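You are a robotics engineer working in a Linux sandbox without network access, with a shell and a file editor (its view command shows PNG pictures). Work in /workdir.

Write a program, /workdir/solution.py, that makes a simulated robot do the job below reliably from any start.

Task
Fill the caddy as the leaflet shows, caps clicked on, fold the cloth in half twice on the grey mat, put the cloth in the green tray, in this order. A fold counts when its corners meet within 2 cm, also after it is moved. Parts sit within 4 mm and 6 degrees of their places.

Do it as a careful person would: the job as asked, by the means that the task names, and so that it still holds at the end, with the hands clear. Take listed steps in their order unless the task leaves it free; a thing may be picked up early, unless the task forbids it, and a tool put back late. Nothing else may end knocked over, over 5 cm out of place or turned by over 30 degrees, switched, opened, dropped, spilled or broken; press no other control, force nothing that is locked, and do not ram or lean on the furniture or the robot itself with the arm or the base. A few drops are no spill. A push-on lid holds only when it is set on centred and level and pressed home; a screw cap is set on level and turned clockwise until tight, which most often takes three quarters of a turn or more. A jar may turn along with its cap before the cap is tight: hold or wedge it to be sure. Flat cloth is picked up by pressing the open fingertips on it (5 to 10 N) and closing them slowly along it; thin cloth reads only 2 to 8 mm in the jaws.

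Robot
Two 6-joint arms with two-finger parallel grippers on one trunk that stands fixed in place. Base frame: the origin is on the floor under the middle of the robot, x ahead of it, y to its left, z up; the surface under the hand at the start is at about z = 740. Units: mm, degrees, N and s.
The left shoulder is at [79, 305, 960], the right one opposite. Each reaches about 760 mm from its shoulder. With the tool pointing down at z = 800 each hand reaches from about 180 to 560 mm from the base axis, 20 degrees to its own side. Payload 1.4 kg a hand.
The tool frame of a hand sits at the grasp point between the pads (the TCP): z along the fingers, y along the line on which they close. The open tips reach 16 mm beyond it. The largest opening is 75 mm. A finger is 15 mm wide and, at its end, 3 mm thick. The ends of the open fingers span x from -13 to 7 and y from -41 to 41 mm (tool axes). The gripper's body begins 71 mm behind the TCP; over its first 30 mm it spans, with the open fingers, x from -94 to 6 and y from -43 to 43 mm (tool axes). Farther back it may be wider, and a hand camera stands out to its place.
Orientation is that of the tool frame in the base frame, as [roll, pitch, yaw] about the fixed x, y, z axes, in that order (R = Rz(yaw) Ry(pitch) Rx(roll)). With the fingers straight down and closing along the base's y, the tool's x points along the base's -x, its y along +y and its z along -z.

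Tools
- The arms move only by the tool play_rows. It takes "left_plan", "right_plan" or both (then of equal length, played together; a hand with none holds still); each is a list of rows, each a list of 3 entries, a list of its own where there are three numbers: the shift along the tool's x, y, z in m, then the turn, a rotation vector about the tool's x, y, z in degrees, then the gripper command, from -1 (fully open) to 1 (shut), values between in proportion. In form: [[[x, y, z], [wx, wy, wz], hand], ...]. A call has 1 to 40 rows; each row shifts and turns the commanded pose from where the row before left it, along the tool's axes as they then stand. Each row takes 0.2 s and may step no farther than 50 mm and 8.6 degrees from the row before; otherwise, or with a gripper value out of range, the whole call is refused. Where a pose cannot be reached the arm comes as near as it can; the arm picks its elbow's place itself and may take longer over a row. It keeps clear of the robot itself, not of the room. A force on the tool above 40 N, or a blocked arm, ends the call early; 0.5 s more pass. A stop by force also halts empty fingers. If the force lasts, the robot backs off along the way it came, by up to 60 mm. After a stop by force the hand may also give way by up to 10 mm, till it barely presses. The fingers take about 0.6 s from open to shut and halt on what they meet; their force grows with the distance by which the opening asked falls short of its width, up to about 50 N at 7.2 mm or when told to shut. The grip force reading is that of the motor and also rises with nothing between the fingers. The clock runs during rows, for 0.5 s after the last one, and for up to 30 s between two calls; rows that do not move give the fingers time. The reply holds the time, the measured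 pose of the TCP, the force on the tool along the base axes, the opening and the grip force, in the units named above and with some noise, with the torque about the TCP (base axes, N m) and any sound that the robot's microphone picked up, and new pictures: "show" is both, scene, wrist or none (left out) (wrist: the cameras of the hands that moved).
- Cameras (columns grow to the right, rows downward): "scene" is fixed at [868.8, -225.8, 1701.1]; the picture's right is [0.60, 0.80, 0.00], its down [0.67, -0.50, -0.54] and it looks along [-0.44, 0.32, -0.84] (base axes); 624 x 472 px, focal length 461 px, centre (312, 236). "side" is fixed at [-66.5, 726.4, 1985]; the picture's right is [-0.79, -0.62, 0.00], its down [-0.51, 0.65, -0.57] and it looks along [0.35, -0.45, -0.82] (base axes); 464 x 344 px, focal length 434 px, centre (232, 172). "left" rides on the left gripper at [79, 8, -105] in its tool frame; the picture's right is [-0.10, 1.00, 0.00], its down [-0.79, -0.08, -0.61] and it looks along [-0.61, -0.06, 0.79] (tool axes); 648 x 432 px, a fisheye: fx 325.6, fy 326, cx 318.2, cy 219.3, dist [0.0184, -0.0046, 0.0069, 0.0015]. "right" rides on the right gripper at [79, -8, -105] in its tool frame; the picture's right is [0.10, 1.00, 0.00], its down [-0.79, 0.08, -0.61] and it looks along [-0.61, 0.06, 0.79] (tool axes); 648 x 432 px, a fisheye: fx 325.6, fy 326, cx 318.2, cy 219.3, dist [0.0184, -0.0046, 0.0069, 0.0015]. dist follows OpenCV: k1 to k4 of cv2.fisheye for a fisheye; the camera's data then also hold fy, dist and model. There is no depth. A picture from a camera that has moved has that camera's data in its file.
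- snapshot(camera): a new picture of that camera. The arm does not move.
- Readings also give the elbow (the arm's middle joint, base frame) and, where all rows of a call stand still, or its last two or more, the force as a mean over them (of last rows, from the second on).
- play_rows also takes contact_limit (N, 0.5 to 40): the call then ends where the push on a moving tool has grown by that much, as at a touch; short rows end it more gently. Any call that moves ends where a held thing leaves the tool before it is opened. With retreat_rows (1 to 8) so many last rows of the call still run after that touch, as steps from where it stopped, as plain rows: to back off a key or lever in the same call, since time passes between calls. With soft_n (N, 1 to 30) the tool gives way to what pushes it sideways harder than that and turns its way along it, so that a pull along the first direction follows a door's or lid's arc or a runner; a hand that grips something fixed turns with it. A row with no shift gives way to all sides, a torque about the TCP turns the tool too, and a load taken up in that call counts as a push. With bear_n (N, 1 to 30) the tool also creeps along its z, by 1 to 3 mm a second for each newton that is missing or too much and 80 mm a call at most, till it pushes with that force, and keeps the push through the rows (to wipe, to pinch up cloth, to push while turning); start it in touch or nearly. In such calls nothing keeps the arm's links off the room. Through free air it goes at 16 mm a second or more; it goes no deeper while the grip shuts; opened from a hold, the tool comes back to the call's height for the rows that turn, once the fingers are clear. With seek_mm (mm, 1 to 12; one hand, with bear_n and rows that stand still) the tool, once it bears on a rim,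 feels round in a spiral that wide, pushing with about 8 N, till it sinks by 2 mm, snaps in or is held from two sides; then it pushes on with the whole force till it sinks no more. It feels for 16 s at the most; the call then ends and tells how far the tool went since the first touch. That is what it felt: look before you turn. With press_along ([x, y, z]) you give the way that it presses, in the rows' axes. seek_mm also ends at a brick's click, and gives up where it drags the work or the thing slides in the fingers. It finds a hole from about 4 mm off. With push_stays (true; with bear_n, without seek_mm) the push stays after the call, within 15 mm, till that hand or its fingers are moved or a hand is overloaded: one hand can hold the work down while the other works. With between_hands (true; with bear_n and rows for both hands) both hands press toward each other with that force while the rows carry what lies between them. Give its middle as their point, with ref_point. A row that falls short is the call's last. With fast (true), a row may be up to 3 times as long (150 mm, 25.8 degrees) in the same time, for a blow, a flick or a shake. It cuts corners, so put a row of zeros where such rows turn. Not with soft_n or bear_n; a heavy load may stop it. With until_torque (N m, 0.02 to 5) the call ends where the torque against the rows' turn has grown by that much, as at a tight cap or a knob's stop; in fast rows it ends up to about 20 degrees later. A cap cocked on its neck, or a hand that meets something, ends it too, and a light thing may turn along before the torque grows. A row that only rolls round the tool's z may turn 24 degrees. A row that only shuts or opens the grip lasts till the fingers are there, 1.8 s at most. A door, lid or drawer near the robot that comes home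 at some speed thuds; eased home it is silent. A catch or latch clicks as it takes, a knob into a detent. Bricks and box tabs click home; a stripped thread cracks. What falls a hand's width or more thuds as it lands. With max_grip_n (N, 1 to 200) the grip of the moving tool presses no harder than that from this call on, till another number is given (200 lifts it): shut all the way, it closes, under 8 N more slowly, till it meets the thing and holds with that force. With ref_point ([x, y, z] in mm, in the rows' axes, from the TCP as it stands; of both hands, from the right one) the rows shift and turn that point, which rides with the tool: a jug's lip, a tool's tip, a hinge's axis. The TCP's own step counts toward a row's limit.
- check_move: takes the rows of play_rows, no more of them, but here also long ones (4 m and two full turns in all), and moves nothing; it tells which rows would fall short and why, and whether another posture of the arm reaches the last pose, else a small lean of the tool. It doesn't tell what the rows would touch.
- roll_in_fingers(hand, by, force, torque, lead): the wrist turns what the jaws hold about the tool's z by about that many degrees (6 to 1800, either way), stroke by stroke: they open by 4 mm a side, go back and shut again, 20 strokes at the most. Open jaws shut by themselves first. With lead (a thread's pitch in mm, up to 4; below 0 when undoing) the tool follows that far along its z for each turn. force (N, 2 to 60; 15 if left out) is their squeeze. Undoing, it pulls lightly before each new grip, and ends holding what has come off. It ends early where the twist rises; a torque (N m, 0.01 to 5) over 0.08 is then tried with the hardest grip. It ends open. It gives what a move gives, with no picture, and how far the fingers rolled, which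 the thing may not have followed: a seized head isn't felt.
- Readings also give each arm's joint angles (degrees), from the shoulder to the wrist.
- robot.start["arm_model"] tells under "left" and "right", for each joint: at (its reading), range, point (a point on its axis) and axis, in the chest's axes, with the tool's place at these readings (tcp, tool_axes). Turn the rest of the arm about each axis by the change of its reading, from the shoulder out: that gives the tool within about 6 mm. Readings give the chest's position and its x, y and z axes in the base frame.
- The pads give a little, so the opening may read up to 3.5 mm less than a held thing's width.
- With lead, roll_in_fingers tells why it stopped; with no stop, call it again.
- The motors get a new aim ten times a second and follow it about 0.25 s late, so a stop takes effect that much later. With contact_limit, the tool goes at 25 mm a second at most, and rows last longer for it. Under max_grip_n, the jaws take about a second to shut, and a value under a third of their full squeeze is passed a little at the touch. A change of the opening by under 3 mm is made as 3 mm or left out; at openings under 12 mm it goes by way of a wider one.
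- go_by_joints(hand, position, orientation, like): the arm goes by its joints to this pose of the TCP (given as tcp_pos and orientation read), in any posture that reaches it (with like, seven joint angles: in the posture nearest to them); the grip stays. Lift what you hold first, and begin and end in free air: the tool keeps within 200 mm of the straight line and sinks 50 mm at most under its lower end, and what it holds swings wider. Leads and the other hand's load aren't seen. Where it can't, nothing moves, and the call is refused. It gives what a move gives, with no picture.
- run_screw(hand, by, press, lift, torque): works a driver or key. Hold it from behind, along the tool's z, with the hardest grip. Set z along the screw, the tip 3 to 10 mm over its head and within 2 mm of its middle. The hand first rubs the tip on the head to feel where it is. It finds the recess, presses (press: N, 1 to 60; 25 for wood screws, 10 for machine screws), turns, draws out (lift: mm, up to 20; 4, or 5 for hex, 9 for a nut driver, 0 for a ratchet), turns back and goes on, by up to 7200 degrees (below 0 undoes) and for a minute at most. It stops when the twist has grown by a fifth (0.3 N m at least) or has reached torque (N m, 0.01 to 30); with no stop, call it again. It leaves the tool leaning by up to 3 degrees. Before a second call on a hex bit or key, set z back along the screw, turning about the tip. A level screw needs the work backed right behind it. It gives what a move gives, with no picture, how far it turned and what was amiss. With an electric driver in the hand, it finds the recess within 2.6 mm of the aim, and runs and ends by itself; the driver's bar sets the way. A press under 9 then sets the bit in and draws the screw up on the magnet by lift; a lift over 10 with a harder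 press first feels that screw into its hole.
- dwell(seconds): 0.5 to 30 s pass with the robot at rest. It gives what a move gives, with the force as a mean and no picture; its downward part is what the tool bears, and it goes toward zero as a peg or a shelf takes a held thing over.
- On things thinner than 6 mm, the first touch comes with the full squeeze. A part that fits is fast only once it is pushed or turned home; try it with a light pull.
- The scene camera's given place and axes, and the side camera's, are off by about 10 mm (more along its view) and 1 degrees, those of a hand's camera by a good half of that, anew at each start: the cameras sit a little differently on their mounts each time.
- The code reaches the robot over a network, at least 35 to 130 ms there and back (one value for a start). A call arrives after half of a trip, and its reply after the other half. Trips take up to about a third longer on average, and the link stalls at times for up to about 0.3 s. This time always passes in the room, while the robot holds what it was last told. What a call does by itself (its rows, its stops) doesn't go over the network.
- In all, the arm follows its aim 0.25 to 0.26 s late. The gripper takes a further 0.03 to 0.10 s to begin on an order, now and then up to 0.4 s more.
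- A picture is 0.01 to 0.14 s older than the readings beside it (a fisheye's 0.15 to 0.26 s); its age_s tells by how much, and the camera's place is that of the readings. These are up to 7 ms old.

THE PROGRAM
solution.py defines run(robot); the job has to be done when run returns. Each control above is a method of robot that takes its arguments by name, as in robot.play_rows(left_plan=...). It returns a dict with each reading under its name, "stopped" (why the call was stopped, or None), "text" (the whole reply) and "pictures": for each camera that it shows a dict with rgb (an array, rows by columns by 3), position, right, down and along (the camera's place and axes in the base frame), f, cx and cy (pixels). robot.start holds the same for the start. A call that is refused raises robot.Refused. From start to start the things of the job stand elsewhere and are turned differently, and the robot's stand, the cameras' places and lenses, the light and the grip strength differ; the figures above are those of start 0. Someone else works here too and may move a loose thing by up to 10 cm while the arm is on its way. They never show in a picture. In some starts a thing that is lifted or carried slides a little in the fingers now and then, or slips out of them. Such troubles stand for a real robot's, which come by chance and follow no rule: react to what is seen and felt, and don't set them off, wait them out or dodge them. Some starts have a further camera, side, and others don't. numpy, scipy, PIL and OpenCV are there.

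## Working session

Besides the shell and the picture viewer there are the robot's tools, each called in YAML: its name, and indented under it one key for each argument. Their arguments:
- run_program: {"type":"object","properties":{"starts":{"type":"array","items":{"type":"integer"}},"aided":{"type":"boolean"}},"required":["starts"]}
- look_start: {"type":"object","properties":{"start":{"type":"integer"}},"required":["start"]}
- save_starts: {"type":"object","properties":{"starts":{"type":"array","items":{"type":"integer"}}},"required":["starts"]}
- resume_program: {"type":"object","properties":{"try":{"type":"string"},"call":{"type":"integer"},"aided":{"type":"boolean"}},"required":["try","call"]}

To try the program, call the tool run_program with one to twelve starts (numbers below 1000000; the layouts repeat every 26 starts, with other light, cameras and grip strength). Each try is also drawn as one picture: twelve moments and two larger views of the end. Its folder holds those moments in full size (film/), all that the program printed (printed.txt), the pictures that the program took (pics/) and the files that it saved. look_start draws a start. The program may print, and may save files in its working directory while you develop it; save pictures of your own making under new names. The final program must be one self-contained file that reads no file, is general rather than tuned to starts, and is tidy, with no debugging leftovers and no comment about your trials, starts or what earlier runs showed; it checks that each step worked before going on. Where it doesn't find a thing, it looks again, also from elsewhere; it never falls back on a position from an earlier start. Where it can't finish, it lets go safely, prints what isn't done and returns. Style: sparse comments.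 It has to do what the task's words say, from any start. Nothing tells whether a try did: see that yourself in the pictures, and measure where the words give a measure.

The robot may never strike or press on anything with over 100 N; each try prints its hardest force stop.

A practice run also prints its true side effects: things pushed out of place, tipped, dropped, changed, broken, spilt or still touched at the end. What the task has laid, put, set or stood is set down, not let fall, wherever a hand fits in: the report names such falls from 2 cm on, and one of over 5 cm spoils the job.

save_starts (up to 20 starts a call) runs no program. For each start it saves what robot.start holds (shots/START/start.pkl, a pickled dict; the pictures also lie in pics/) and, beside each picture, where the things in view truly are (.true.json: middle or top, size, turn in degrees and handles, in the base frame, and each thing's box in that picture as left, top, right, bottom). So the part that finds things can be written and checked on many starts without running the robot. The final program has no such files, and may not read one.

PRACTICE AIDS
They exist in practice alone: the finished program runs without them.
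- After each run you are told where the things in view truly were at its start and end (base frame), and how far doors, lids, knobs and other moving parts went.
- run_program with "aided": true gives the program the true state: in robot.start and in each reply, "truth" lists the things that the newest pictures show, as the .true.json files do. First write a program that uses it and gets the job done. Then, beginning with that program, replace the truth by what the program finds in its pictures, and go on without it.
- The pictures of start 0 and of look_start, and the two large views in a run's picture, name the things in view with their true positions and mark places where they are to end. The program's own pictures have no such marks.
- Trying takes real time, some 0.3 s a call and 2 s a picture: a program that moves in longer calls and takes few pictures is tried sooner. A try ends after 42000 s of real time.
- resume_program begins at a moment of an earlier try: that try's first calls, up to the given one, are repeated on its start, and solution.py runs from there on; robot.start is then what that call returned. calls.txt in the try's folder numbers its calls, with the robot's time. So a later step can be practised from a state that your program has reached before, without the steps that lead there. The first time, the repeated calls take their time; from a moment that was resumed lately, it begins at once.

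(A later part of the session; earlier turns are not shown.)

View /workdir/tmp/a.png

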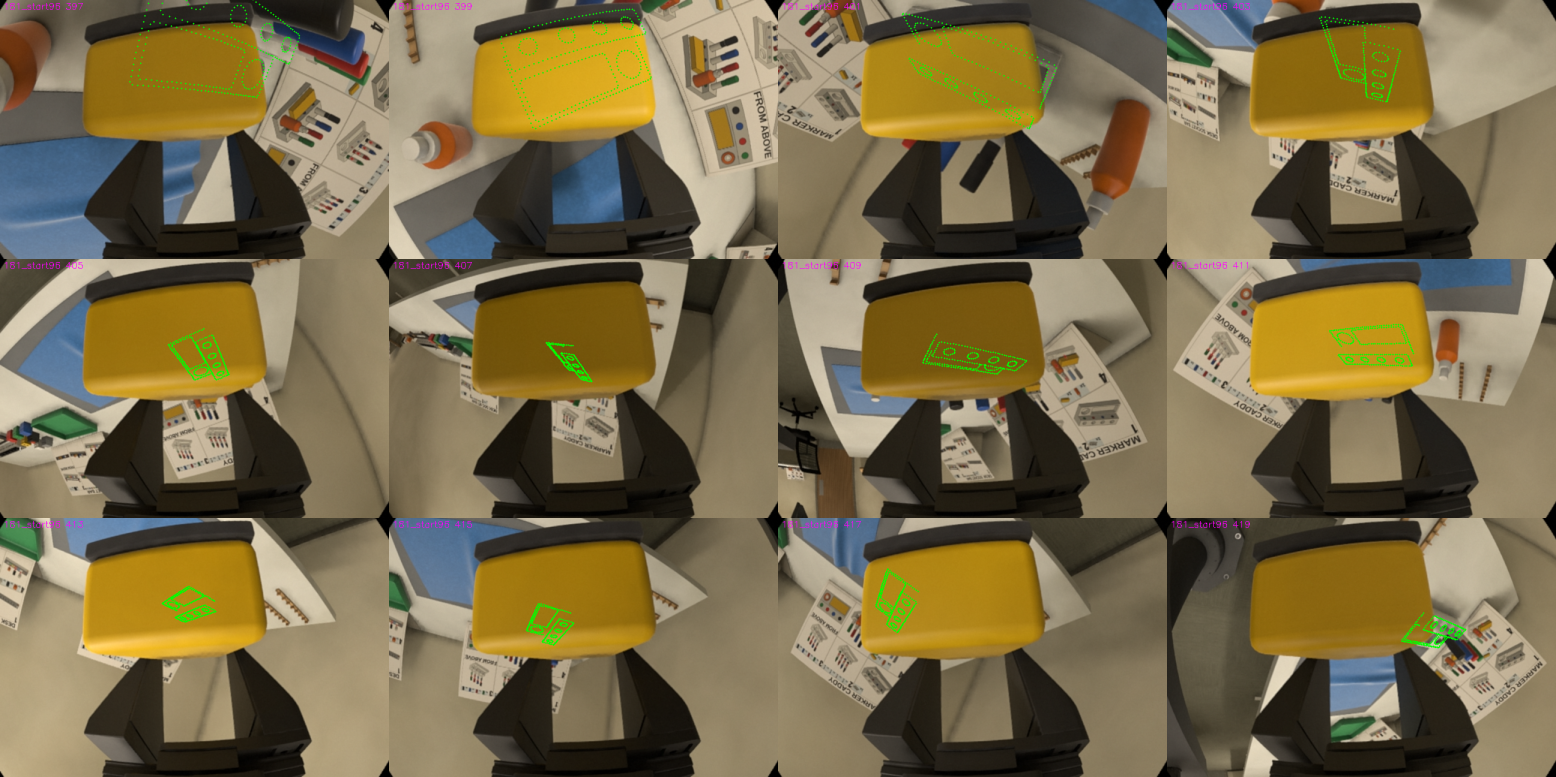

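```bash
cd /workdir && wc -l src/*.py && cat src/j_hands.py
```

```text
   110 src/a_kin.py
   109 src/b_shapes.py
   148 src/c_arm.py
   190 src/d_view.py
   156 src/e_calib.py
   239 src/f_things.py
   146 src/g_motion.py
   109 src/h_survey.py
   198 src/i_plan.py
   332 src/j_hands.py
   165 src/k_caddy.py
   233 src/l_pinch.py
   399 src/m_cloth.py
    39 src/n_run.py
  2573 total
SIGHT = unit([-.3, 0, .95])
SQUEEZE = {MARKER: 30, CAP: 30, BOTTLE: 20, ERASER: 25, CADDY: 40}
TIPPED, SHY = 12., 3.3
END_FOR_END = Pose(CAP_LENGTH * UP, rot(1, 180))
ON_TABLE, IN_CADDY, UNMOVED = [6, 6, 1, .4, .4, 6], [1.5, 1.5, 1.5, 1.5, 1.5, 1], [.4, .4, .3, .2, .2, .3]
GRIPPED, SLID, TURNED, ASKEW = [1.5, .7, .6, .5, .8, .5], [3, .7, 3, 1, .5, 1], [4, .7, 2, 1, 5, 1], [5, 1, 5, 5, 5, 3]


class Hands(Planner):
    """Finds, takes and puts down rigid things."""

    def gaze(self, spot, distance=220., skip=(), along_=None, arms=None, near=None, unlike=()):
        """A picture of a spot: from above, or at a slant along a given direction; and not like earlier views."""
        draw = lambda low, high: self.chance.uniform(low, high, 4000)
        for farthest, arm in product((1.7, 2.4), arms or self.arms):
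            R = aim(draw(-130, 130), draw(-40, 65), draw(-40, 40))
            rays, far = R @ SIGHT, draw(farthest / 2, farthest)
            eyes = spot - (distance * far)[:, None] * rays
            q = arm.joints(Pose(eyes - R @ arm.mount.p, R))
            angle = 5 * (1 + rays[:, 2]) if along_ is None else 8 * np.abs(np.abs(rays @ along_) - .75)
            cost = (norm((q - arm.q) * EFFORT) / 70 if near is None else norm((q - near) * EFFORT) / 15) + 2 * far + angle
            cost += sum(8 * np.maximum(1 - norm(rays - unit(spot - view.pose.p)) / .7, 0) for view in unlike)
            good = np.nonzero((arm.slack(q) > 5) & (rays[:, 2] < -.45) & (q[:, 1] > -30))[0]
            good = good[np.argsort(cost[good])][:250]
            if len(good):
                if not self.other(arm).held:
                    self.park(self.other(arm))
                balls = arm.balls(q[good], OPEN, arm.load())
                good = good[(gap(self.obstacles(arm), balls) > 22) & (gap(self.other(arm).solids(), balls, 50) > 40)]
                sights = spot - rays[good, None] * np.arange(25., 300, 5)[:, None]
                cost[good] += np.interp(gap(self.scenery(skip), np.dstack([sights, np.zeros(sights.shape[:2])])), [2, 8, 14, 16], [16, 4, 4, 0])
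            if len(good):
                self.travel(arm, q[good[cost[good].argmin()]])
                if not arm.held:
                    arm.grip = -1.
                return self.look(arm)
        raise Stuck('no camera can be brought to look there')

    def blockers(self, thing, view):
        held = view.arm.held
        return self.scenery([thing]) + ([solid.at(view.tool * view.arm.hold) for solid in held.shape.solids] if held else [])

    def alike(self, thing):
        return [solid for other in self.markers + self.caps if other is not thing and other.colour == thing.colour for solid in other.solids()]

    def refit(self, thing, view, reaches=(14, 8, 4, 2), least=.5, hidden_counts=False):
        """Corrects the pose of a thing from a picture; tells whether it was seen there."""
        measure = lambda spread, reaches: fit(thing.shape, thing.pose, [view], spread, reaches, self.blockers(thing, view), about=thing.middle())
        pose, score = measure(IN_CADDY if thing.base else ON_TABLE, reaches)
        if thing is self.caddy and 0 <= score < .7:
            unmoved, doubt = measure(UNMOVED, (3, 2))
            log('   unmoved? %.2f / %.2f' % (doubt, score), pose.p - thing.pose.p)  # dev
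            if doubt > score - .15:
                pose, score = unmoved, max(score, doubt)
        self.note('refit', thing, pose, score)  # dev
        if thing.base and thing.shape is MARKER and norm((pose * Pose(MARKER.middle)).p[:2] - thing.middle()[:2]) > 4.3:
            return False
        if score > least:
            self.shift(thing, pose)
        return score > least or hidden_counts and score < 0

    def inspect(self, thing, unlike=()):
        return self.gaze(thing.middle(), 200., [thing], thing.pose.R[:, 2] if thing.shape is CAP else None, unlike=unlike)

    def find(self, thing):
        """Looks at a thing where it was last seen; failing that, ever wider around."""
        views, last = [], thing.pose and thing.middle()
        for _ in range(3 * bool(thing.pose)):
            views.append(self.inspect(thing, views))
            if self.refit(thing, views[-1], least=.6):
                return views[-1]
            self.locate(thing, views)
        sweeps = [(self.left, self.on_mat(0, 330), 8, 200), (self.left, self.on_mat(0, 100), 8, 200), (self.right, self.on_mat(0, -250), 8, 200)]
        for sweep in [(view.arm, last, 5, 90) for view in views[:1]] + sweeps[::-1 if thing is self.tray else 1]:
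            if self.locate(thing, self.tour(*sweep)) and self.refit(thing, view := self.inspect(thing)):
                return view
        raise Lost(f'the {thing.name} was not found')

    def facing(self, cap, view):
        """Above zero where the cap's pose starts at its open end, which looks dark."""
        eye = cap.pose.inv().carry(view.pose.p[None])[0]
        end = CAP_LENGTH * (eye[2] > CAP_LENGTH / 2)
        level = lambda points: sample(view.colour, view.pixels(cap.pose.carry(np.array(points, float)))).max(1) + .005
        centre = np.percentile(level(np.concatenate([circle(0, 0, end, radius, 8) for radius in (1.5, 3.5, 5.5)])), 15)
        ring, side = np.median(level(circle(0, 0, end, 8.8))), np.median(level([[*(10 * unit(eye[:2])), z] for z in range(8, 33, 6)]))
        log('   cap end %.2f ring %.2f side %.2f' % (centre, ring, side)); self.crop(view, cap.middle(), 'end')  # dev
        plain = np.clip(abs(unit(eye - end * UP)[2]) * 4 - 1, 0, 1)
        return plain * np.clip(np.log(centre / np.sqrt(ring * side) / .53), -.7, .7) * (1 if end else -1)

    def face_cap(self, cap, view):
        views, vote = [view], self.facing(cap, view)
        while abs(vote) < .3 and len(views) < 3:
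            views.append(self.inspect(cap, views))
            vote += self.facing(cap, views[-1]) if self.refit(cap, views[-1]) else 0
        if vote < 0:
            cap.pose = cap.pose * END_FOR_END

    def relax(self, arm):
        self.play({arm: np.linspace(arm.order, arm.q, 4)[1:]})
        arm.lead[:] = 0

    def take(self, thing, stance):
        arm, planned = stance.arm, thing.pose
        self.park(self.other(arm))
        self.grip(arm, stance.opening, 1)
        self.travel(arm, arm.joints(stance.tool.shifted(stance.way)))
        view = self.look(arm)
        self.crop(view, thing.middle(), 'pre')  # dev
        if not self.refit(thing, view, hidden_counts=True) or norm((thing.pose * planned.inv() * stance.tool).p - stance.tool.p) > 8:
            raise Stuck(f'the {thing.name} has moved')
        tool, way = thing.pose * planned.inv() * stance.tool, unit(stance.way)
        tool = Pose(tool.p, rot(2, bearing((tool.R @ stance.tool.R.T)[:, 0])) @ stance.tool.R)
        self.glide(arm, tool.shifted(22 * way))
        self.settle(arm, (tool * Pose(PAD)).p + 22 * way, PAD, 1.5)
        self.glide(arm, tool, 8)
        self.settle(arm, (tool * Pose(PAD)).p, PAD, 1., 2)
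        if norm((arm.tool() * Pose(PAD)).p - (tool * Pose(PAD)).p) > 6:
            self.relax(arm)
            self.withdraw(arm, stance.way)
            raise Stuck(f'the fingers met something beside the {thing.name}')
        self.grip(arm, 0, 1, max_grip_n=SQUEEZE[thing.shape])
        arm.held, arm.hold, arm.grasp, thing.base = thing, stance.hold, stance.hold, None
        log('   gripped', arm.opening, 'of', stance.width, 'miss', (tool.inv() * arm.tool()).p)  # dev
        if not -5 < arm.opening - stance.width < .4 * (stance.opening - stance.width):
            self.let_go(arm, stance.opening)
            self.withdraw(arm, stance.way)
            raise Stuck(f'the {thing.name} was missed')
        self.glide(arm, arm.tool().shifted(35 * UP), 10)

    def slides(self, arm):
        """Poses into which the held thing may have turned and slid, each with the spread for its fit."""
        axis, heavy = arm.grasp.R[:, 0 if arm.held.shape is ERASER else 2], arm.held.shape is BOTTLE
        return [(Pose(PAD, rot(1, swing)) * arm.grasp.shifted(length * axis - PAD), SLID if heavy and not swing else TURNED)
                for swing in (0, -12, 12, -25, 25) for length in (range(-35, 36, 7) if heavy else range(-14, 15, 7))]

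    def check_hold(self, arm, view):
        """Measures how the thing lies in the fingers, where it may have slid or turned."""
        thing = arm.held
        if arm.opening < 9:
            raise Slipped(thing.name)
        faith = .4 if thing.shape is BOTTLE else 1.

        def measure(start, spread):
            spread, reaches = (ASKEW, (20, 12, 8, 5, 3, 2)) if thing.shape is ERASER else (spread, (8, 5, 3, 2))
            hold, score = fit(thing.shape, start, [view], spread, reaches, frame=view.tool, about=PAD, alike=self.alike(thing))
            change = norm((hold * arm.grasp.inv() * Pose(PAD)).p - PAD) / 80 + norm(turn_of(hold.R @ arm.grasp.R.T)) / 100
            return hold, score, score - faith * change - .03 * (spread is TURNED)

        hold, score, _ = measure(arm.grasp, GRIPPED)
        if thing.shape is ERASER and score < .9:
            hold, score = max((hold, score), measure(arm.hold, GRIPPED)[:2], key=lambda found: found[1])
        if 0 <= score < 1 - .35 * faith:
            slid, better, _ = max((measure(*slide) for slide in self.slides(arm)), key=lambda found: found[2])
            if better > max(score + .15 * faith, .6):
                log('   slid %.2f -> %.2f' % (score, better), (slid * arm.grasp.inv() * Pose(PAD)).p - PAD, turn_of(slid.R @ arm.grasp.R.T))  # dev
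                arm.grasp, hold, score = slid, slid, better
        log('   hold %.2f' % score, (hold * arm.grasp.inv() * Pose(PAD)).p - PAD, turn_of(hold.R @ arm.grasp.R.T), arm.opening)  # dev
        if score > .4:
            arm.hold = hold

    def let_go(self, arm, opening):
        self.grip(arm, opening, 3)
        arm.held.pose, arm.held = arm.tool() * arm.hold, None

    def withdraw(self, arm, way):
        """Takes the empty hand away; near the limits of its joints it may turn a little."""
        goal = arm.tool().shifted(way)
        if arm.slack(arm.line(goal, 12)).min() >= -1:
            return self.glide(arm, goal, 12)
        for _ in range(5):
            self.nudge(arm, way / 5, PAD)

    def align(self, arm, base, target, within):
        """Brings the held thing to a pose that is given relative to a base, watching both; fails if the base has gone."""
        for _ in range(5):
            view = self.look(arm)
            self.crop(view, (base.pose * target).p, 'put')  # dev
            self.check_hold(arm, view)
            if view.sees((base.pose * target).carry(np.array([[0, 0, -12.]])))[0] and not self.refit(base, view, (8, 4, 2), .35, True):
                return False
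            now, goal = arm.tool() * arm.hold, base.pose * target
            miss, skew = goal.p - now.p, norm(turn_of(now.R.T @ goal.R))
            log('   miss', miss, 'skew %.1f' % skew)  # dev
            if skew > 7:
                return False
            if norm(miss[:2]) < 2 * within and abs(miss[2]) < 4 and skew < 2:
                self.settle(arm, goal.p, arm.hold.p, within)
                break
            if skew > 1.5 or norm(miss) > 15:
                self.glide(arm, goal.shifted(2 * UP) * arm.hold.inv(), 10)
            self.settle(arm, goal.p, arm.hold.p, within)
        return True

    def slant(self, arm, entry):
        """The side to which a round thing can best be tipped over its hole, so that one edge of it dips in."""
        sides = rot(2, np.arange(0, 360, 30))[..., 0]
        tools = Pose(entry.p, turn(TIPPED * np.cross(UP, sides)) @ entry.R) * arm.hold.inv()
        q = np.array([arm.joints(tools.shifted(shift)) for shift in (14 * UP - 4 * sides, 3 * sides - 10 * UP)])
        room = gap(self.surroundings(arm, []), arm.balls(np.nan_to_num(q), arm.opening), 12.).min(0)
        return sides[np.argmax(np.minimum(room, 2 * arm.slack(q).min(0)) - 12 * tools.R[:, 2, 2] + self.chance.uniform(0, 1, len(sides)))]

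    def entry(self, arm, seat, goal):
        """The pose from which the held thing is felt into its seat, and the side on which it then touches the wall."""
        shape, side, R = arm.held.shape, 0 * UP, goal.R
        if shape in (MARKER, BOTTLE):
            side = self.slant(arm, goal.shifted(seat.depth * UP))
            R = turn(TIPPED * np.cross(UP, side)) @ R
        if shape is ERASER:
            side = -seat.frame().R[:, 1]
        pose = Pose(goal.p - SHY * side, R)
        return pose.shifted((seat.mouth() + 4.5 - shape.bottom(pose)) * UP), side

    def leaving(self, arm, seat):
        options = self.leaves(arm, arm.held, seat, Holds(stack([arm.hold]), [arm.opening + 1], [0]))
        log('   put cost %.0f' % options.cost.min(), self.desc(options.stance(0, options.cost.argmin())))  # dev
        return options.stance(0, options.cost.argmin()) if np.isfinite(options.cost.min()) else None

    def lower(self, arm, goal, height, leeway=10., shift=0.):
        """Brings the held thing upright to a height over its goal; sideways it stays where it is, within a leeway."""
        off = ((arm.tool() * arm.hold).p + shift - goal.p) * [1, 1, 0]
        self.glide(arm, goal.shifted(off * leeway / max(norm(off), leeway, .01) + height * UP) * arm.hold.inv(), 5, False)
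        log('   lowered', (arm.tool() * arm.hold).p - goal.p)  # dev

    def set_down(self, arm, seat):
        """Puts the held thing on the table."""
        thing = arm.held
        self.check_hold(arm, self.look(arm))
        raised = (Seat(None, list(seat.poses().shifted(height * UP)), 0, seat.costs) for height in (0, 4, 9, 15))
        stance = next(filter(None, (self.leaving(arm, seat) for seat in raised)), None)
        if not stance:
            raise Stuck(f'the {thing.name} cannot be put down as it is held')
        goal = stance.tool * arm.hold
        self.travel(arm, arm.joints(stance.tool.shifted(28 * UP)))
        self.settle(arm, goal.p + 24 * UP, arm.hold.p, 2, 2)
        self.lower(arm, goal, -2)
        self.relax(arm)
        self.let_go(arm, stance.opening + 1)
        thing.pose = goal.shifted((TABLE - thing.shape.bottom(goal)) * UP)
        self.withdraw(arm, stance.way)

    def enter(self, arm, seat, side, goal):
        """Feels the held thing into its seat; tells whether it went in."""
        shifts = [-8 * UP, 7 * side - 3 * UP, -5 * UP] if side.any() else [-14 * UP]
        across = np.cross(UP, side) if side.any() else arm.tool().R[:, 1]
        for k, shift in enumerate(shifts + [6 * across - UP, -12 * across - UP, 6 * across - 2 * UP]):
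            self.push(arm, shift, arm.hold.p)
            stray = ((arm.tool() * arm.hold).p - goal.p + SHY * side) * [1, 1, 0]
            if k == 0 and side.any() and norm(stray) > 1.8:
                log('   stray', stray)  # dev
                self.push(arm, -stray - UP, arm.hold.p)
            now = arm.tool() * arm.hold
            log('   dip', now.p - goal.p, '%.1f' % (seat.mouth() - arm.held.shape.bottom(now)))  # dev
            if k >= len(shifts) - 1 and arm.held.shape.bottom(now) < seat.mouth() - 5.5:
                break
        else:
            return False
        tipped = arm.held.shape in (MARKER, BOTTLE)
        if tipped:
            self.lower(arm, goal, max(now.p[2] - 4 - goal.p[2], 0), 2.5, -1.5 * side)
        if arm.held.shape is ERASER and k >= len(shifts):
            self.lower(arm, goal, now.p[2] + 1 - goal.p[2], 10, 6 * side)
        for leeway in (2.5 if tipped else 10, 0):
            self.lower(arm, goal, -1, leeway)
            if arm.held.shape is ERASER:
                self.push(arm, 3 * side, arm.hold.p)
                log('   wall', (arm.tool() * arm.hold).p - goal.p)  # dev
            if (arm.tool() * arm.hold).p[2] < goal.p[2] + 8:
                return True
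        return False

    def insert(self, arm, seat):
        """Brings the held thing into a seat in the caddy and lets go of it there."""
        thing, base, sure, stance, misses = arm.held, seat.base, False, None, 0
        for _ in range(6):
            stance = self.leaving(arm, seat) or sure and stance
            if not stance or misses > 1 + (thing.shape is not CAP):
                break
            goal = stance.tool * stance.hold
            entry, side = self.entry(arm, seat, goal)
            place, entry = base.pose.inv() * goal, base.pose.inv() * entry
            hover = lambda: arm.joints((base.pose * entry).shifted(5 * UP) * arm.hold.inv())
            if not sure:
                view = self.gaze([*goal.p[:2], seat.mouth()], 170., [base], arms=[arm], near=hover())
                self.crop(view, base.middle(), 'base')  # dev
                self.check_hold(arm, view)
                if not self.refit(base, view):
                    self.find(self.caddy)
                    continue
            if arm.slack(hover()) < 0:
                continue
            self.travel(arm, hover())
            sure, snaps = self.align(arm, base, entry, .8), self.snaps
            if sure and self.enter(arm, seat, side, base.pose * place):
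                self.crop(self.look(arm), goal.p, 'seated')  # dev
                thing.clicked = thing.shape is CAP and self.press(arm, snaps)
                self.relax(arm)
                self.let_go(arm, stance.opening + 1)
                if base.base:
                    base.pose = self.seat(base).poses()[0]
                thing.pose, thing.base = base.pose * seat.places[0], base
                return self.withdraw(arm, stance.way)
            misses += sure
            self.relax(arm)
            self.lift(arm, seat.mouth() + 10)
        raise Stuck(f'the {thing.name} does not go in')

    def lift(self, arm, level):
        """Lifts the held thing straight up till it clears a level."""
        height = level - arm.held.shape.bottom(arm.tool() * arm.hold)
        if height > 1:
            self.nudge(arm, height * UP, arm.hold.p, int(height / 7) + 1)

    def put(self, arm, seat):
        (self.insert if seat.base else self.set_down)(arm, seat)

    def press(self, arm, snaps):
        """Presses the held cap home, ever harder; tells whether more than so many snaps have been heard."""
        with suppress(Halted):
            self.grip(arm, 0, 1, max_grip_n=200)
            for force in range(6, 34, 3):
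                self.play({arm: np.linspace(arm.order, self.bearing_on(arm, -force * UP, arm.hold.p), 4)[1:]})
                log('   press', force, (arm.tool() * arm.hold).p, arm.force, self.snaps - snaps)  # dev
                if self.snaps > snaps:
                    break
        return self.snaps > snaps

    def push(self, arm, shift, point, rows=3):
        """Adds a shift to what the strong joints are told, whatever holds the tool back."""
        change = np.r_[np.linalg.solve(arm.levers(point)[:, :3], shift), 0, 0, 0]
        lead = np.where(np.abs(change) > .025, np.sign(change), arm.lead)
        start, arm.lead = arm.order + STICTION * (lead - arm.lead), lead
        self.play({arm: start + np.outer(np.arange(1, rows + 1) / rows, change)})
```

```bash
cd /workdir && cat src/k_caddy.py
```

```text
class Filler(Hands):
    """Fills the caddy: markers, then caps, then eraser and bottle."""

    def sequence(self):
        far = lambda thing: -norm((self.caddy.pose * Pose(HOLES[thing.colour])).p - SHOULDER['left'])
        return sorted(self.markers, key=far) + sorted(self.caps, key=far) + [self.eraser, self.bottle]

    @contextmanager
    def foreseen(self, things):
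        """The table as it will be when these things are in their seats; their present places count as taken."""
        poses, fixtures = [thing.pose for thing in things], self.fixtures
        self.fixtures = fixtures + [solid for thing in things for solid in thing.solids()]
        for thing in things:
            thing.pose = self.seat(thing).poses()[0]
        try:
            yield
        finally:
            self.fixtures = fixtures
            for thing, pose in zip(things, poses):
                thing.pose = pose

    def taking(self, thing):
        return min([(options.cost[:, 0] + options.holds.cost).min() for options in self.takes(thing)] + [HOPELESS])

    def seating(self, thing):
        with self.foreseen(self.markers + self.caps):
            holds = HOLDS[thing.shape]
            return min((self.leaves(self.left, thing, self.seat(thing), holds).cost.min(1) + holds.cost).min(), HOPELESS)

    def better_stands(self, home):
        """Better places for the empty caddy, close to its own, if it bars a thing or a seat; otherwise None."""
        tests = [(self.taking, thing) for thing in self.sequence() if thing.pose] + [(self.seating, self.eraser)]
        tests = [(test, thing) for test, thing in tests if test(thing) > 38]
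        if not tests:
            return None
        solids, stand = self.fixtures[1:] + self.scenery([self.caddy]), self.caddy.pose
        present, better = sum(test(thing) for test, thing in tests), []
        for shift, yaw in product([0 * UP] + [30 * heading(way) for way in range(0, 360, 60)], (0, -20, 20)):
            self.caddy.pose = home.shifted(shift) * flat(0, 0, 0, yaw)
            balls = carry_balls(self.caddy.pose, CADDY.balls)
            if gap(solids, balls) > 6 and (carry_balls(self.mat.inv(), balls)[:, 1] - balls[:, 3]).min() > MAT_HALF - 15:
                cost = norm(shift) / 8 + abs(yaw) / 5 + sum(test(thing) for test, thing in tests)
                better += [(self.caddy.pose, cost)] * bool(cost < present - 10)
        self.caddy.pose = stand
        log('stand', [thing.name for _, thing in tests], round(present), np.array([cost for _, cost in better]))  # dev
        return Seat(None, [pose for pose, _ in better], 0, np.array([cost for _, cost in better])) if better else None

    def clearing_ahead(self, thing):
        """A place for a thing that the markers, once they stand, would bar; otherwise None."""
        now, sequence = self.taking(thing), self.sequence()
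        with self.foreseen(sequence[:sequence.index(thing)]):
            return self.clearings(thing, self.seat(thing)) if self.taking(thing) > max(now + 4, 18) else None

    def spot(self, thing):
        view = self.find(thing)
        if thing.shape is CAP:
            self.face_cap(thing, view)

    def lose(self, arm):
        """Notes where a thing that has left the fingers is likely to be: in its seat, or on the table below."""
        thing, pose, arm.held = arm.held, arm.tool() * arm.hold, None
        thing.pose = Pose([*pose.p[:2], TABLE + 10], pose.R)
        seat = thing.shape in RESTS and self.seat(thing)
        if seat and norm((seat.poses().p[0] - pose.p)[:2]) < 15:
            thing.pose, thing.base = seat.poses()[0], seat.base

    def rescue(self):
        """After a step that failed: lifts the hands clear, and puts down what they still hold."""
        for arm in self.arms:
            for attempt in range(3):
                with suppress(Stuck):
                    thing = arm.held
                    if thing:
                        self.grip(arm, 0, 2)
                    if thing and arm.opening < 9:
                        self.lose(arm)
                    if arm.tool().p[2] < TABLE + 190:
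                        with suppress(Stuck):
                            self.glide(arm, arm.tool().shifted(40 * UP), 10)
                    if arm.held:
                        self.put(arm, self.clearings(thing, self.seat(thing) if thing.shape in RESTS else None))
                    break

    def bring(self, thing, where):
        """Moves a thing that is in the way to the place that a function names, if it names one."""
        for attempt in range(3):
            try:
                if not (thing.pose and where()):
                    return
                log('BRING', thing.name, self.robot.n)  # dev
                self.spot(thing)
                seat = where()
                stance = seat and self.choose(thing, self.takes(thing), seat)[1]
                if stance:
                    self.take(thing, stance)
                    self.put(stance.arm, seat)
                    self.find(thing)
                return
            except Stuck as trouble:
                log('   STUCK', trouble, self.robot.n)  # dev
                self.rescue()

    def sits(self, thing, view):
        """Tells whether a picture shows a thing in its seat; notes its pose if it has stuck at a slant."""
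        seats, leaning = self.seat(thing).poses()[::6], thing.shape is ERASER
        seats = seats * flat(0, 0, 0, 180 * (thing.pose.R[:, 0] @ seats.R[0, :, 0] < 0))
        tilt, spread = lambda pose: np.degrees(norm(pose.R[:2, 2])), [2, 2, 3, 7, 7, 3] if leaning else [3] * 6
        measure = lambda seat: fit(thing.shape, seat, [view], spread, (10, 6, 3, 2), self.blockers(thing, view), about=thing.middle())
        pose, score = max(map(measure, seats), key=lambda found: found[1] + .03 * (tilt(found[0]) > 12))
        miss = (pose * Pose(thing.shape.middle)).p - (seats[0] * Pose(thing.shape.middle)).p
        self.note('seated? %s tilt %.1f' % (miss, tilt(pose)), thing, pose, score)  # dev
        if leaning and score > .8:
            thing.pose = pose
        near = norm(miss[:2]) < 6.5 and -6 < miss[2] < 0 if thing.shape is CAP else norm(miss - 3 * leaning * UP) < 4.5
        return score > (.8 if leaning else .45) and tilt(pose) < 4.5 + 3 * leaning and near

    def seated(self, thing):
        views = []
        for _ in range(3):
            views.append(self.gaze(thing.middle(), 190., [thing], UP, unlike=views))
            self.crop(views[-1], thing.middle(), 'check')  # dev
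            if not self.refit(self.caddy, views[-1], least=.4, hidden_counts=True):
                self.find(self.caddy)
            elif self.sits(thing, views[-1]):
                return True
        return False

    def place(self, thing):
        for attempt in range(9):
            log(thing.name, attempt, self.robot.n)  # dev
            try:
                if thing.clicked or thing.base and self.seated(thing):
                    return
                if any(arm.held for arm in self.arms):
                    raise Stuck('a hand is not free')
                self.spot(thing)
                goal = self.seat(thing)
                stance, seat = self.plan(thing, goal)
                log('   take', self.desc(stance), 'cost %.0f' % self.plan_cost, seat is goal)  # dev
                self.take(thing, stance)
                self.put(stance.arm, seat)
            except Stuck as trouble:
                log('   STUCK', trouble, self.robot.n)  # dev
                thing.failures += 1 + 2 * isinstance(trouble, Lost)
                self.rescue()
                if thing.failures > 5:
                    break
        raise Stuck(f'the {thing.name} is not in its place')

    def make_room(self):
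        """Sees to it that all things stay within reach while the caddy fills; twice, as one may be moved meanwhile."""
        for thing in [thing for thing in self.sequence() if not thing.pose]:
            with suppress(Stuck):
                self.find(thing)
        self.find(self.caddy)
        for home in [self.caddy.pose] * 2:
            self.bring(self.caddy, lambda: self.better_stands(home))
            for thing in self.caps + [self.eraser, self.bottle]:
                self.bring(thing, lambda: self.clearing_ahead(thing))

    def fill(self):
        self.make_room()
        for thing in self.sequence() + [self.eraser]:
            self.place(thing)
            self.mark(thing.name)  # dev
```

```bash
cd /workdir && cat src/h_survey.py src/n_run.py; cat var.sh; cat dev/bo.py; ./lg.sh 181_start96 'eraser 0' 90 | cut -c1-170
```

```text
def spot_cloth(picture):
    """Rough place of the cloth in a picture of a fixed camera."""
    red, green, blue = np.moveaxis(picture['rgb'] / np.percentile(picture['rgb'].min(2) + 1., 95), -1, 0)
    count, _, stats, centres = cv2.connectedComponentsWithStats(np.uint8((blue > 1.5 * red) & (blue > 1.1 * green) & (blue > .33)))
    if count < 2 or stats[1:, 4].max() < (picture['f'] / 15) ** 2:
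        return None
    u, v = (centres[1 + stats[1:, 4].argmax()] - [picture['cx'], picture['cy']]) / picture['f']
    ray = np.array(picture['along']) + u * np.array(picture['right']) + v * np.array(picture['down'])
    return picture['position'] + ray * (MAT - picture['position'][2]) / ray[2]


class Survey(Motion):
    """Calibrates the arms and keeps track of what is on the table."""

    def outlooks(self, arm, centre, count, scatter=140.):
        """Joint angles, unlike one another, at which the hand's camera looks down on a part of the table."""
        draw = lambda low, high: self.chance.uniform(low, high, 8000)
        tools = Pose(np.c_[draw(260, 620), centre[1] + draw(-260, 260), draw(925, 1060)], aim(draw(-70, 70), draw(-20, 45), draw(-25, 25)))
        q, eye, ray = arm.joints(tools), (tools * arm.mount).p, tools.R @ unit([-.45, 0, .9])
        miss = norm((eye + ray * ((TABLE - eye[:, 2:]) / ray[:, 2:]) - centre)[:, :2])
        good = np.nonzero((arm.slack(q) > 6) & (ray[:, 2] < -.4) & (q[:, 1] > -25))[0]
        good = good[np.argsort(miss[good])][:600]
        good = good[gap(self.obstacles(arm) + self.other(arm).solids(), arm.balls(q[good], OPEN, arm.load())) > 25]
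        q = q[good[:max(np.sum(miss[good] < scatter), 3 * count)]]
        picked = [0]
        while len(picked) < min(count, len(q)):
            picked.append(int(norm((q[:, None] - q[picked]) * [1.5, 1, 1, 1, 1.5, .7]).min(1).argmax()))
        return list(q[picked]) if len(q) else []

    def tour(self, arm, centre, count, scatter=140.):
        self.park(self.other(arm))
        stops, views = self.outlooks(arm, centre, count, scatter), []
        while stops:
            self.travel(arm, stops.pop(int(np.argmin([norm(q - arm.q) for q in stops]))))
            views.append(self.look(arm))
        return views

    def calibrate(self):
        self.fixtures = [box(170, 2000, -2000, 2000, 0, 875)]
        self.park(self.right)
        self.park(self.left)
        cameras = [name for name in ('scene', 'side') if name in self.robot.start['pictures']]
        spots = (spot_cloth(self.robot.snapshot(camera=name)['pictures'][name]) for name in cameras * 2)
        middle = next((spot for spot in spots if spot is not None), None)
        if middle is None:
            raise Stuck('the cloth was not found')
        self.fixtures += [box(765, 2000, -2000, 2000, 0, 2000), box(-2000, 2000, middle[1] + 710, 2000, 0, 2000)]
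        self.mat, self.views, self.landmarks = None, {}, []
        for arm, side in ((self.left, 230), (self.right, -120)):
            for attempt in range(3):
                self.views[arm] = self.tour(arm, middle + [40, side, 0], 18 + 4 * attempt, 160)
                calibration = Calibration(arm, self.views[arm])
                try:
                    self.mat = calibration.solve(self.mat)
                    break
                except Stuck:
                    calibration.undo()
            else:
                raise Stuck(f'the {arm.side} camera could not be calibrated')
            self.landmarks += list(calibration.landmarks())

    def on_mat(self, x, y, z=0.):
        return self.mat.carry(np.array([[x, y, z]], float))[0]

    def locate(self, thing, views, quorum=.6):
        """Searches the views for a thing, and again in case most of them have it hidden; tells whether it was found."""
        x, y, _ = self.mat.p
        grid = Map(x - 300, x + 400, y - 560, y + 60, 4) if thing.shape is TRAY else Map(x - 290, x + 310, y - 150, y + 590, 2)
        contents = [other for other in self.things if thing in (other.base, other.base and other.base.base)]
        best, others = (None, .55), self.scenery([thing] + contents)
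        decoys = self.leaflets + ([] if thing.shape in (BOTTLE, ERASER) else others)
        for guess in guesses(thing, views, grid, [marker.colour for marker in self.markers if marker.base], quorum):
            middle = (guess * Pose(thing.shape.middle)).p
            near = sorted((view for view in views if view.sees(middle[None])[0]), key=lambda view: norm(view.pose.p - middle))
            riders = [solid.at(guess * thing.pose.inv()) for other in contents for solid in other.solids()]
            found = fit(thing.shape, guess, near[:6], [10, 10, 3, 1, 1, 10], others=others + riders, about=middle)
            if found[1] > best[1] and gap(decoys, carry_balls(found[0], thing.shape.balls)) > -6:
                best = found
        if best[0]:
            self.shift(thing, best[0])
            thing.base = None
        return best[0] is not None or quorum > .5 and self.locate(thing, views, .15)

    def shift(self, thing, pose):
        """Moves a thing, with all that sits in it."""
        for other in self.things:
            if other.base is thing:
                self.shift(other, pose * thing.pose.inv() * other.pose)
        thing.pose = pose

    def furnish(self):
        self.mat = self.mat * flat(0, 0, 0, -90 * round(bearing(self.mat.R[:, 0]) / 90))
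        self.caddy, self.tray = Thing('caddy', CADDY), Thing('tray', TRAY, 'green')
        self.bottle, self.eraser = Thing('bottle', BOTTLE, 'orange'), Thing('eraser', ERASER, 'yellow')
        self.markers = [Thing(ink + ' marker', MARKER, ink) for ink in INKS]
        self.caps = [Thing(ink + ' cap', CAP, ink) for ink in INKS]
        self.things = [self.tray, self.caddy, self.bottle, self.eraser] + self.markers + self.caps
        points = np.array(self.landmarks)
        points = points[(points[:, 2] > TABLE + 20) & (self.mat.inv().carry(points)[:, 0] > MAT_HALF)]
        self.leaflets = boards(points, self.chance)
        self.fixtures = [box(-2000, 2000, -2000, 2000, 0, TABLE), box(-2000, 2000, 760, 2000, -800, 1300).at(self.mat)] + self.leaflets
        self.locate(self.tray, self.views.pop(self.right))
        views = self.views.pop(self.left)
        for thing in self.things[1:]:
            self.locate(thing, views)
        for marker in self.markers:
            if marker.pose:
                level = flat(*marker.pose.p[:2], TABLE, bearing(marker.pose.R[:, 2]))
                self.fixtures += [box(start, end, -24, 24, 0, 10).at(level) for start, end in RACK_BARS]
class Job(Folder):
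    def survey(self):
        self.calibrate()
        self.furnish()

    def clear_off(self):
        for arm in self.arms:
            with suppress(Stuck):
                self.park(arm)
        self.park(self.left)

    def give_up(self):
        """Sets down whatever the hands hold, and takes them away."""
        self.rescue()
        arms = [arm for arm in self.arms if not arm.held and HELD < arm.opening < 9]
        with suppress(Stuck):
            if arms:
                self.carry({arm: [arm.tool().shifted((MAT + 35 - self.tip(arm)[2]) * UP)] for arm in arms})
        for arm in arms:
            with suppress(Stuck):
                self.grip(arm, 40)
                self.rise(arm)
        with suppress(Stuck):
            self.clear_off()


def run(robot):
    job = Job(robot)
    steps = {'finding the things': job.survey, 'filling the caddy': job.fill, 'the first fold': job.fold_once,
             'the second fold': job.fold_again, 'putting the cloth into the tray': job.stow}
    for k, step in enumerate(steps.values()):
        try:
            step()
            job.clear_off()
        except Stuck as trouble:
            job.give_up()
            print(f'Stopped, as {trouble}. Not done: ' + ', '.join(list(steps)[k:]))
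            return
    print('Done')
#!/bin/bash
# var.sh FROM 'variants' builds...
echo "$1" > tmp/from; echo "$2" > tmp/variants; rm -rf tmp/lock; mkdir tmp/lock; shift 2; python3 build.py "$@"
_put, _dropped = Hands.put, set()
def _dropping(self, arm, seat):
    name = arm.held.name
    if seat.base and name in K('let_fall', ()) and name not in _dropped:
        _dropped.add(name); rng = np.random.default_rng(self.robot.n); T = arm.tool()
        for _ in range(20):
            goal = Pose(T.p + rng.uniform([-20, -20, 15], [30, 20, 55]), turn(rng.normal(0, 13, 3)) @ T.R)
            if arm.slack(arm.line(goal, 20)).min() > 0 and gap(self.obstacles(arm), arm.balls(arm.line(goal, 20), arm.opening, arm.load())).min() > 3: self.glide(arm, goal); break
        self.grip(arm, 65, 6); self.grip(arm, 0, 6); log('DROPPED'); raise Slipped(name)
    _put(self, arm, seat)
Hands.put = _dropping
eraser 0 350; refit eraser 0.88 moved [-0.6 -0.8 0.4] err [-0.2 0.7 1] tilt 0; take left tilt 48 q5 21 q6 -22 cost 36 False; refit eraser 0.91 moved [0.7 1.2 0.3] err [0.
```

```bash
cd /workdir && cat lg.sh; ./lg.sh 181_start96 'eraser 0' 140 | fold -w 220 | head -50
```

```text
#!/bin/bash
# lg.sh RUN_startS 'from-regex' nlines
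grep -a -m1 -A$3 -E "$2" runs/$1/out.txt | sed -E 's/ +/ /g; s/\[ /[/g; s/ \]/]/g; s/ tilt None//; s/\.([] ])/\1/g' | cut -c1-${4:-110} | tr '\n' ';'; echo
eraser 0 350; refit eraser 0.88 moved [-0.6 -0.8 0.4] err [-0.2 0.7 1] tilt 0; take left tilt 48 q5 21 q6 -22 cost 36 False; refit eraser 0.91 moved [0.7 1.2 0.3] err [0.5 2 1.3] tilt 0; gripped 44.6 of 44.5 miss [4.3 1.
3 1.5]; hold 1.00 [-5.5 0.2 -1.6] [2 1 1.6] 44.6; put cost 24 left tilt 49 q5 41 q6 -50; lowered [-0.4 0.5 1.7];eraser 1 366; refit eraser 0.94 moved [-1.2 -2.3 -0.4] err [-0.6 -0.2 0.1] tilt 0; take left tilt 48 q5 36 q
6 -42 cost 20 True; refit eraser 1.00 moved [0.2 1.3 0.9] err [-0.3 1.1 1] tilt 0; gripped 44.5 of 44.5 miss [-0.7 0.1 -0.2];DROPPED; STUCK eraser 378;eraser 2 380; refit eraser 0.13 moved [-7.4 -0.5 -0.2] err [5.9 0.4 9
.8] tilt 0; refit eraser 0.99 moved [0.3 0.7 -0.6] err [-0.1 0.3 0.8] tilt 0; take left tilt 48 q5 40 q6 -51 cost 25 True; refit eraser 1.00 moved [0.4 1.3 0.6] err [0.3 1.5 1.4] tilt 0; gripped 44.5 of 44.5 miss [1.7 1.
4 1.1]; put cost 21 left tilt 49 q5 16 q6 -1; hold 0.86 [-2.3 -0.2 -2.6] [-0.5 -0.1 0.4] 44.5; unmoved? 0.36 / 0.39 [0.8 0.8 -0.2]; refit caddy 0.39 moved [0.1 0.7 0.1] err [-0.8 -0.6 0.1] tilt 0; unmoved? 0.05 / 0.06 [1
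2 -4.7 0.2]; refit caddy 0.06 moved [0.1 0 0] err [-0.8 -1.3 -0] tilt 0; unmoved? 0.11 / 0.15 [-1.5 9.5 -0.5]; refit caddy 0.15 moved [-0.5 -0 -0] err [-1.3 -1.3 -0.1] tilt 0; unmoved? 0.02 / 0.14 [8 3.5 0.2]; refit cadd
y 0.14 moved [0 0 0] err [-0.8 -1.3 -0] tilt 0; unmoved? 0.00 / 0.12 [8.4 -8.6 0.2]; refit caddy 0.12 moved [0 -0 0] err [0.6 -0.3 -0.1] tilt 0; unmoved? 0.12 / 0.15 [6.3 0.8 0.1]; refit caddy 0.15 moved [-0 -0.1 -0] err
 [2.4 1.5 -0.2] tilt 0; STUCK the caddy was not found 467; hold 0.69 [-3.3 0.2 -2.1] [-0.6 -6 0.5] 44.5; put cost 23 left tilt 42 q5 21 q6 -27; lowered [0.9 -0.1 2.5];eraser 3 476; refit eraser 1.00 moved [-0.4 -0.3 0.4]
 err [-1.2 0.8 0.9] tilt 0; take left tilt 48 q5 24 q6 -24 cost 21 True; refit eraser 1.00 moved [1.2 0.9 0.4] err [-0 1.7 1.4] tilt 0; gripped 44.5 of 44.5 miss [-1.5 -0 0.9]; put cost 14 left tilt 49 q5 16 q6 -1; hold 
0.74 [1.4 0.4 -1.7] [-0.2 0.2 -0.2] 44.5; unmoved? 0.55 / 0.56 [-1.6 -1.8 -0.2]; refit caddy 0.56 moved [-0.5 -0.9 -0.5] err [2 0.7 -0.7] tilt 0; hold 0.63 [1.8 0.1 -1.5] [-0.4 1.6 0.4] 44.5; refit caddy 0.72 moved [-2.7
 -0.5 0.7] err [-0.8 0.3 0.1] tilt 0; miss [0.7 -2.9 -2.2] skew 2.4; hold 0.44 [-0.9 0.4 -4.2] [-0.3 -1.3 0] 44.5; refit caddy 0.76 moved [-0 0.4 0.5] err [-0.8 0.7 0.6] tilt 0; miss [-0.6 0.8 -3.2] skew 2.8; hold 0.81 [
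1.7 -0.2 -1.6] [-0.2 1.5 0.5] 44.5; refit caddy 0.73 moved [-0 0.2 0] err [-0.8 0.9 0.6] tilt 0; miss [0.7 0.2 2.3] skew 3.3; hold 0.64 [1.8 -0.1 -1.6] [-0.2 1.6 0.4] 44.5; refit caddy 0.81 moved [-0 -0.6 0.5] err [-0.8 
0.2 1.1] tilt 0; miss [0.6 -0.6 1.6] skew 0.6; dip [1.2 2.9 6.5] 2.0; dip [1.7 -1.8 4.7] 3.9; dip [1.7 -1.9 1.7] 7.4; lowered [1.2 0.3 -2.3]; wall [2.4 -0.2 -2.5];eraser 4 516; refit caddy 0.77 moved [-0.1 0 -0.3] err [-
0.9 0.3 0.8] tilt 0; seated? [1.6 0.3 2.1] tilt 0.5 eraser 0.97 moved [1.6 0.3 2.1] err [-0.5 0.4 1.4] tilt 0;checkpoint 518 eraser;bottle 0 518; refit bottle 1.00 moved [-5.7 -2.3 -0.4] err [-0.3 -0 1.3] tilt 0; take le
ft tilt 72 q5 -33 q6 12 cost 10 True; refit bottle 0.82 moved [2 -0.8 0.2] err [1.7 -0.8 1.6] tilt 0; gripped 36.3 of 36.5 miss [0.2 0.7 0.4];DROPPED; STUCK bottle 532;bottle 1 534; refit bottle 0.30 moved [9.9 0.4 -0.6]
 err [-38.8 -7.7 43.3] tilt 90; refit bottle 0.95 moved [-3.2 -0.9 0.4] err [-1 -0.7 -2.1] tilt 90; take left tilt 24 q5 5 q6 -15 cost 69 False; refit bottle 0.77 moved [1.5 1.5 1.3] err [0.5 0.8 -0.8] tilt 90; gripped 3
6.2 of 36.5 miss [0.6 -0.4 0.9]; hold 0.89 [-1.2 0.7 -0.7] [0 0.2 0.1] 36.2; put cost 64 left tilt 24 q5 22 q6 -73; lowered [-1.4 -0.4 -1.1];bottle 2 551; refit bottle 0.83 moved [-2.4 -3 0.2] err [-0.5 0.2 -0.4] tilt 90
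; take left tilt 21 q5 -21 q6 -55 cost 12 True; refit bottle 0.84 moved [0.7 0.1 -0.6] err [0.3 0.3 -1] tilt 90; gripped 36.2 of 36.5 miss [0.9 0.9 -2]; put cost 6 left tilt 72 q5 43 q6 -19; hold 0.77 [-0.5 0.8 0.2] [0.2
 -0.8 -0.5] 36.2; refit caddy 0.76 moved [0.3 -0.5 -0.6] err [-0.6 -0.2 0.2] tilt 0; hold 0.79 [-1.3 0.3 0.7] [-0.1 -0.7 0.3] 36.2; miss [0.4 -0.6 -5.4] skew 1.2; slid 0.69 -> 0.76 [-1.2 0.4 1] [0.2 -4.1 -0.3]; hold 0.76
 [-0 0 0] [0 0 0] 36.2; refit caddy 0.85 moved [-1.4 0 0.9] err [-2 -0.2 1.1] tilt 0; miss [-4.4 -2.1 5.3] skew 2.8; hold 0.89 [0.5 0.1 -0.2] [0 0 -0] 36.2; miss [-2.7 0.3 -3.3] skew 0.2; hold 0.71 [0 0 0.1] [-0 0.1 0] 3
6.2; refit caddy 0.86 moved [1.2 0.7 -0.2] err [-0.8 0.5 1] tilt 0; miss [2.9 -0.1 2.6] skew 0.8; hold 0.73 [0 0 0.1] [-0 0.2 0] 36.2; refit caddy 0.94 moved [-0.4 -0.6 -1.6] err [-1.1 -0.1 -0.6] tilt 0; miss [0.3 0.3 0.
5] skew 0.8; dip [0.7 2.3 19.3] 0.6; dip [2.7 -3.8 16.5] 3.3; dip [3.1 -4.2 16] 3.8; dip [7.6 -3.4 16.4] 3.4; dip [-0.1 -4.6 22.4] -2.6; dip [6.7 -4.2 18.6] 1.2; put cost 5 left tilt 68 q5 41 q6 -22; hold 0.72 [0.1 -0.1 
-0] [0.1 -0 -0.1] 36.2; refit caddy 0.87 moved [2.1 2.1 1.6] err [0.9 2 1] tilt 0; miss [4.1 0.8 2.6] skew 1.7; hold 0.70 [-0 0 0.1] [0.1 0.1 -0.2] 36.2; refit caddy 0.85 moved [0.8 0.9 -0.2] err [1.7 2.9 0.8] tilt 0; mi
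ss [0.3 1.6 0.8] skew 0.3; hold 0.72 [-0 -0.1 0.1] [0.1 -0.1 -0.2] 36.2; refit caddy 0.88 moved [-1.3 -2.1 0.3] err [0.4 0.8 1.1] tilt 0; miss [-0.4 -0.9 1.3] skew 0.8; stray [2.6 -0.1 0]; dip [1.6 -2.1 19.1] 0.6; dip [-
1.1 0.8 19.5] 0.2; dip [-1.2 1.1 18.4] 1.3; dip [-1.4 -2.2 19.3] 0.4; dip [1.7 3.4 16.2] 3.6; dip [1.5 3.1 15.9] 4.0; put cost 5 left tilt 68 q5 40 q6 -21; hold 0.90 [0.4 0.1 -0.2] [-0 -0 0.1] 36.2; miss [-0.9 -1.4 -5.6]
 skew 0.3; hold 0.88 [0.4 -0 -0.2] [-0 -0 0.1] 36.2; miss [-0.3 -0.3 -2.8] skew 0.5; dip [1.5 3.8 19.1] 0.9; dip [1.5 -1.6 14.9] 5.1; dip [5.3 -2.2 13.9] 6.0; lowered [5.9 -1.7 16.3]; lowered [8 -0 15.8]; lowered [7.3 -0
.1 14.2];
```

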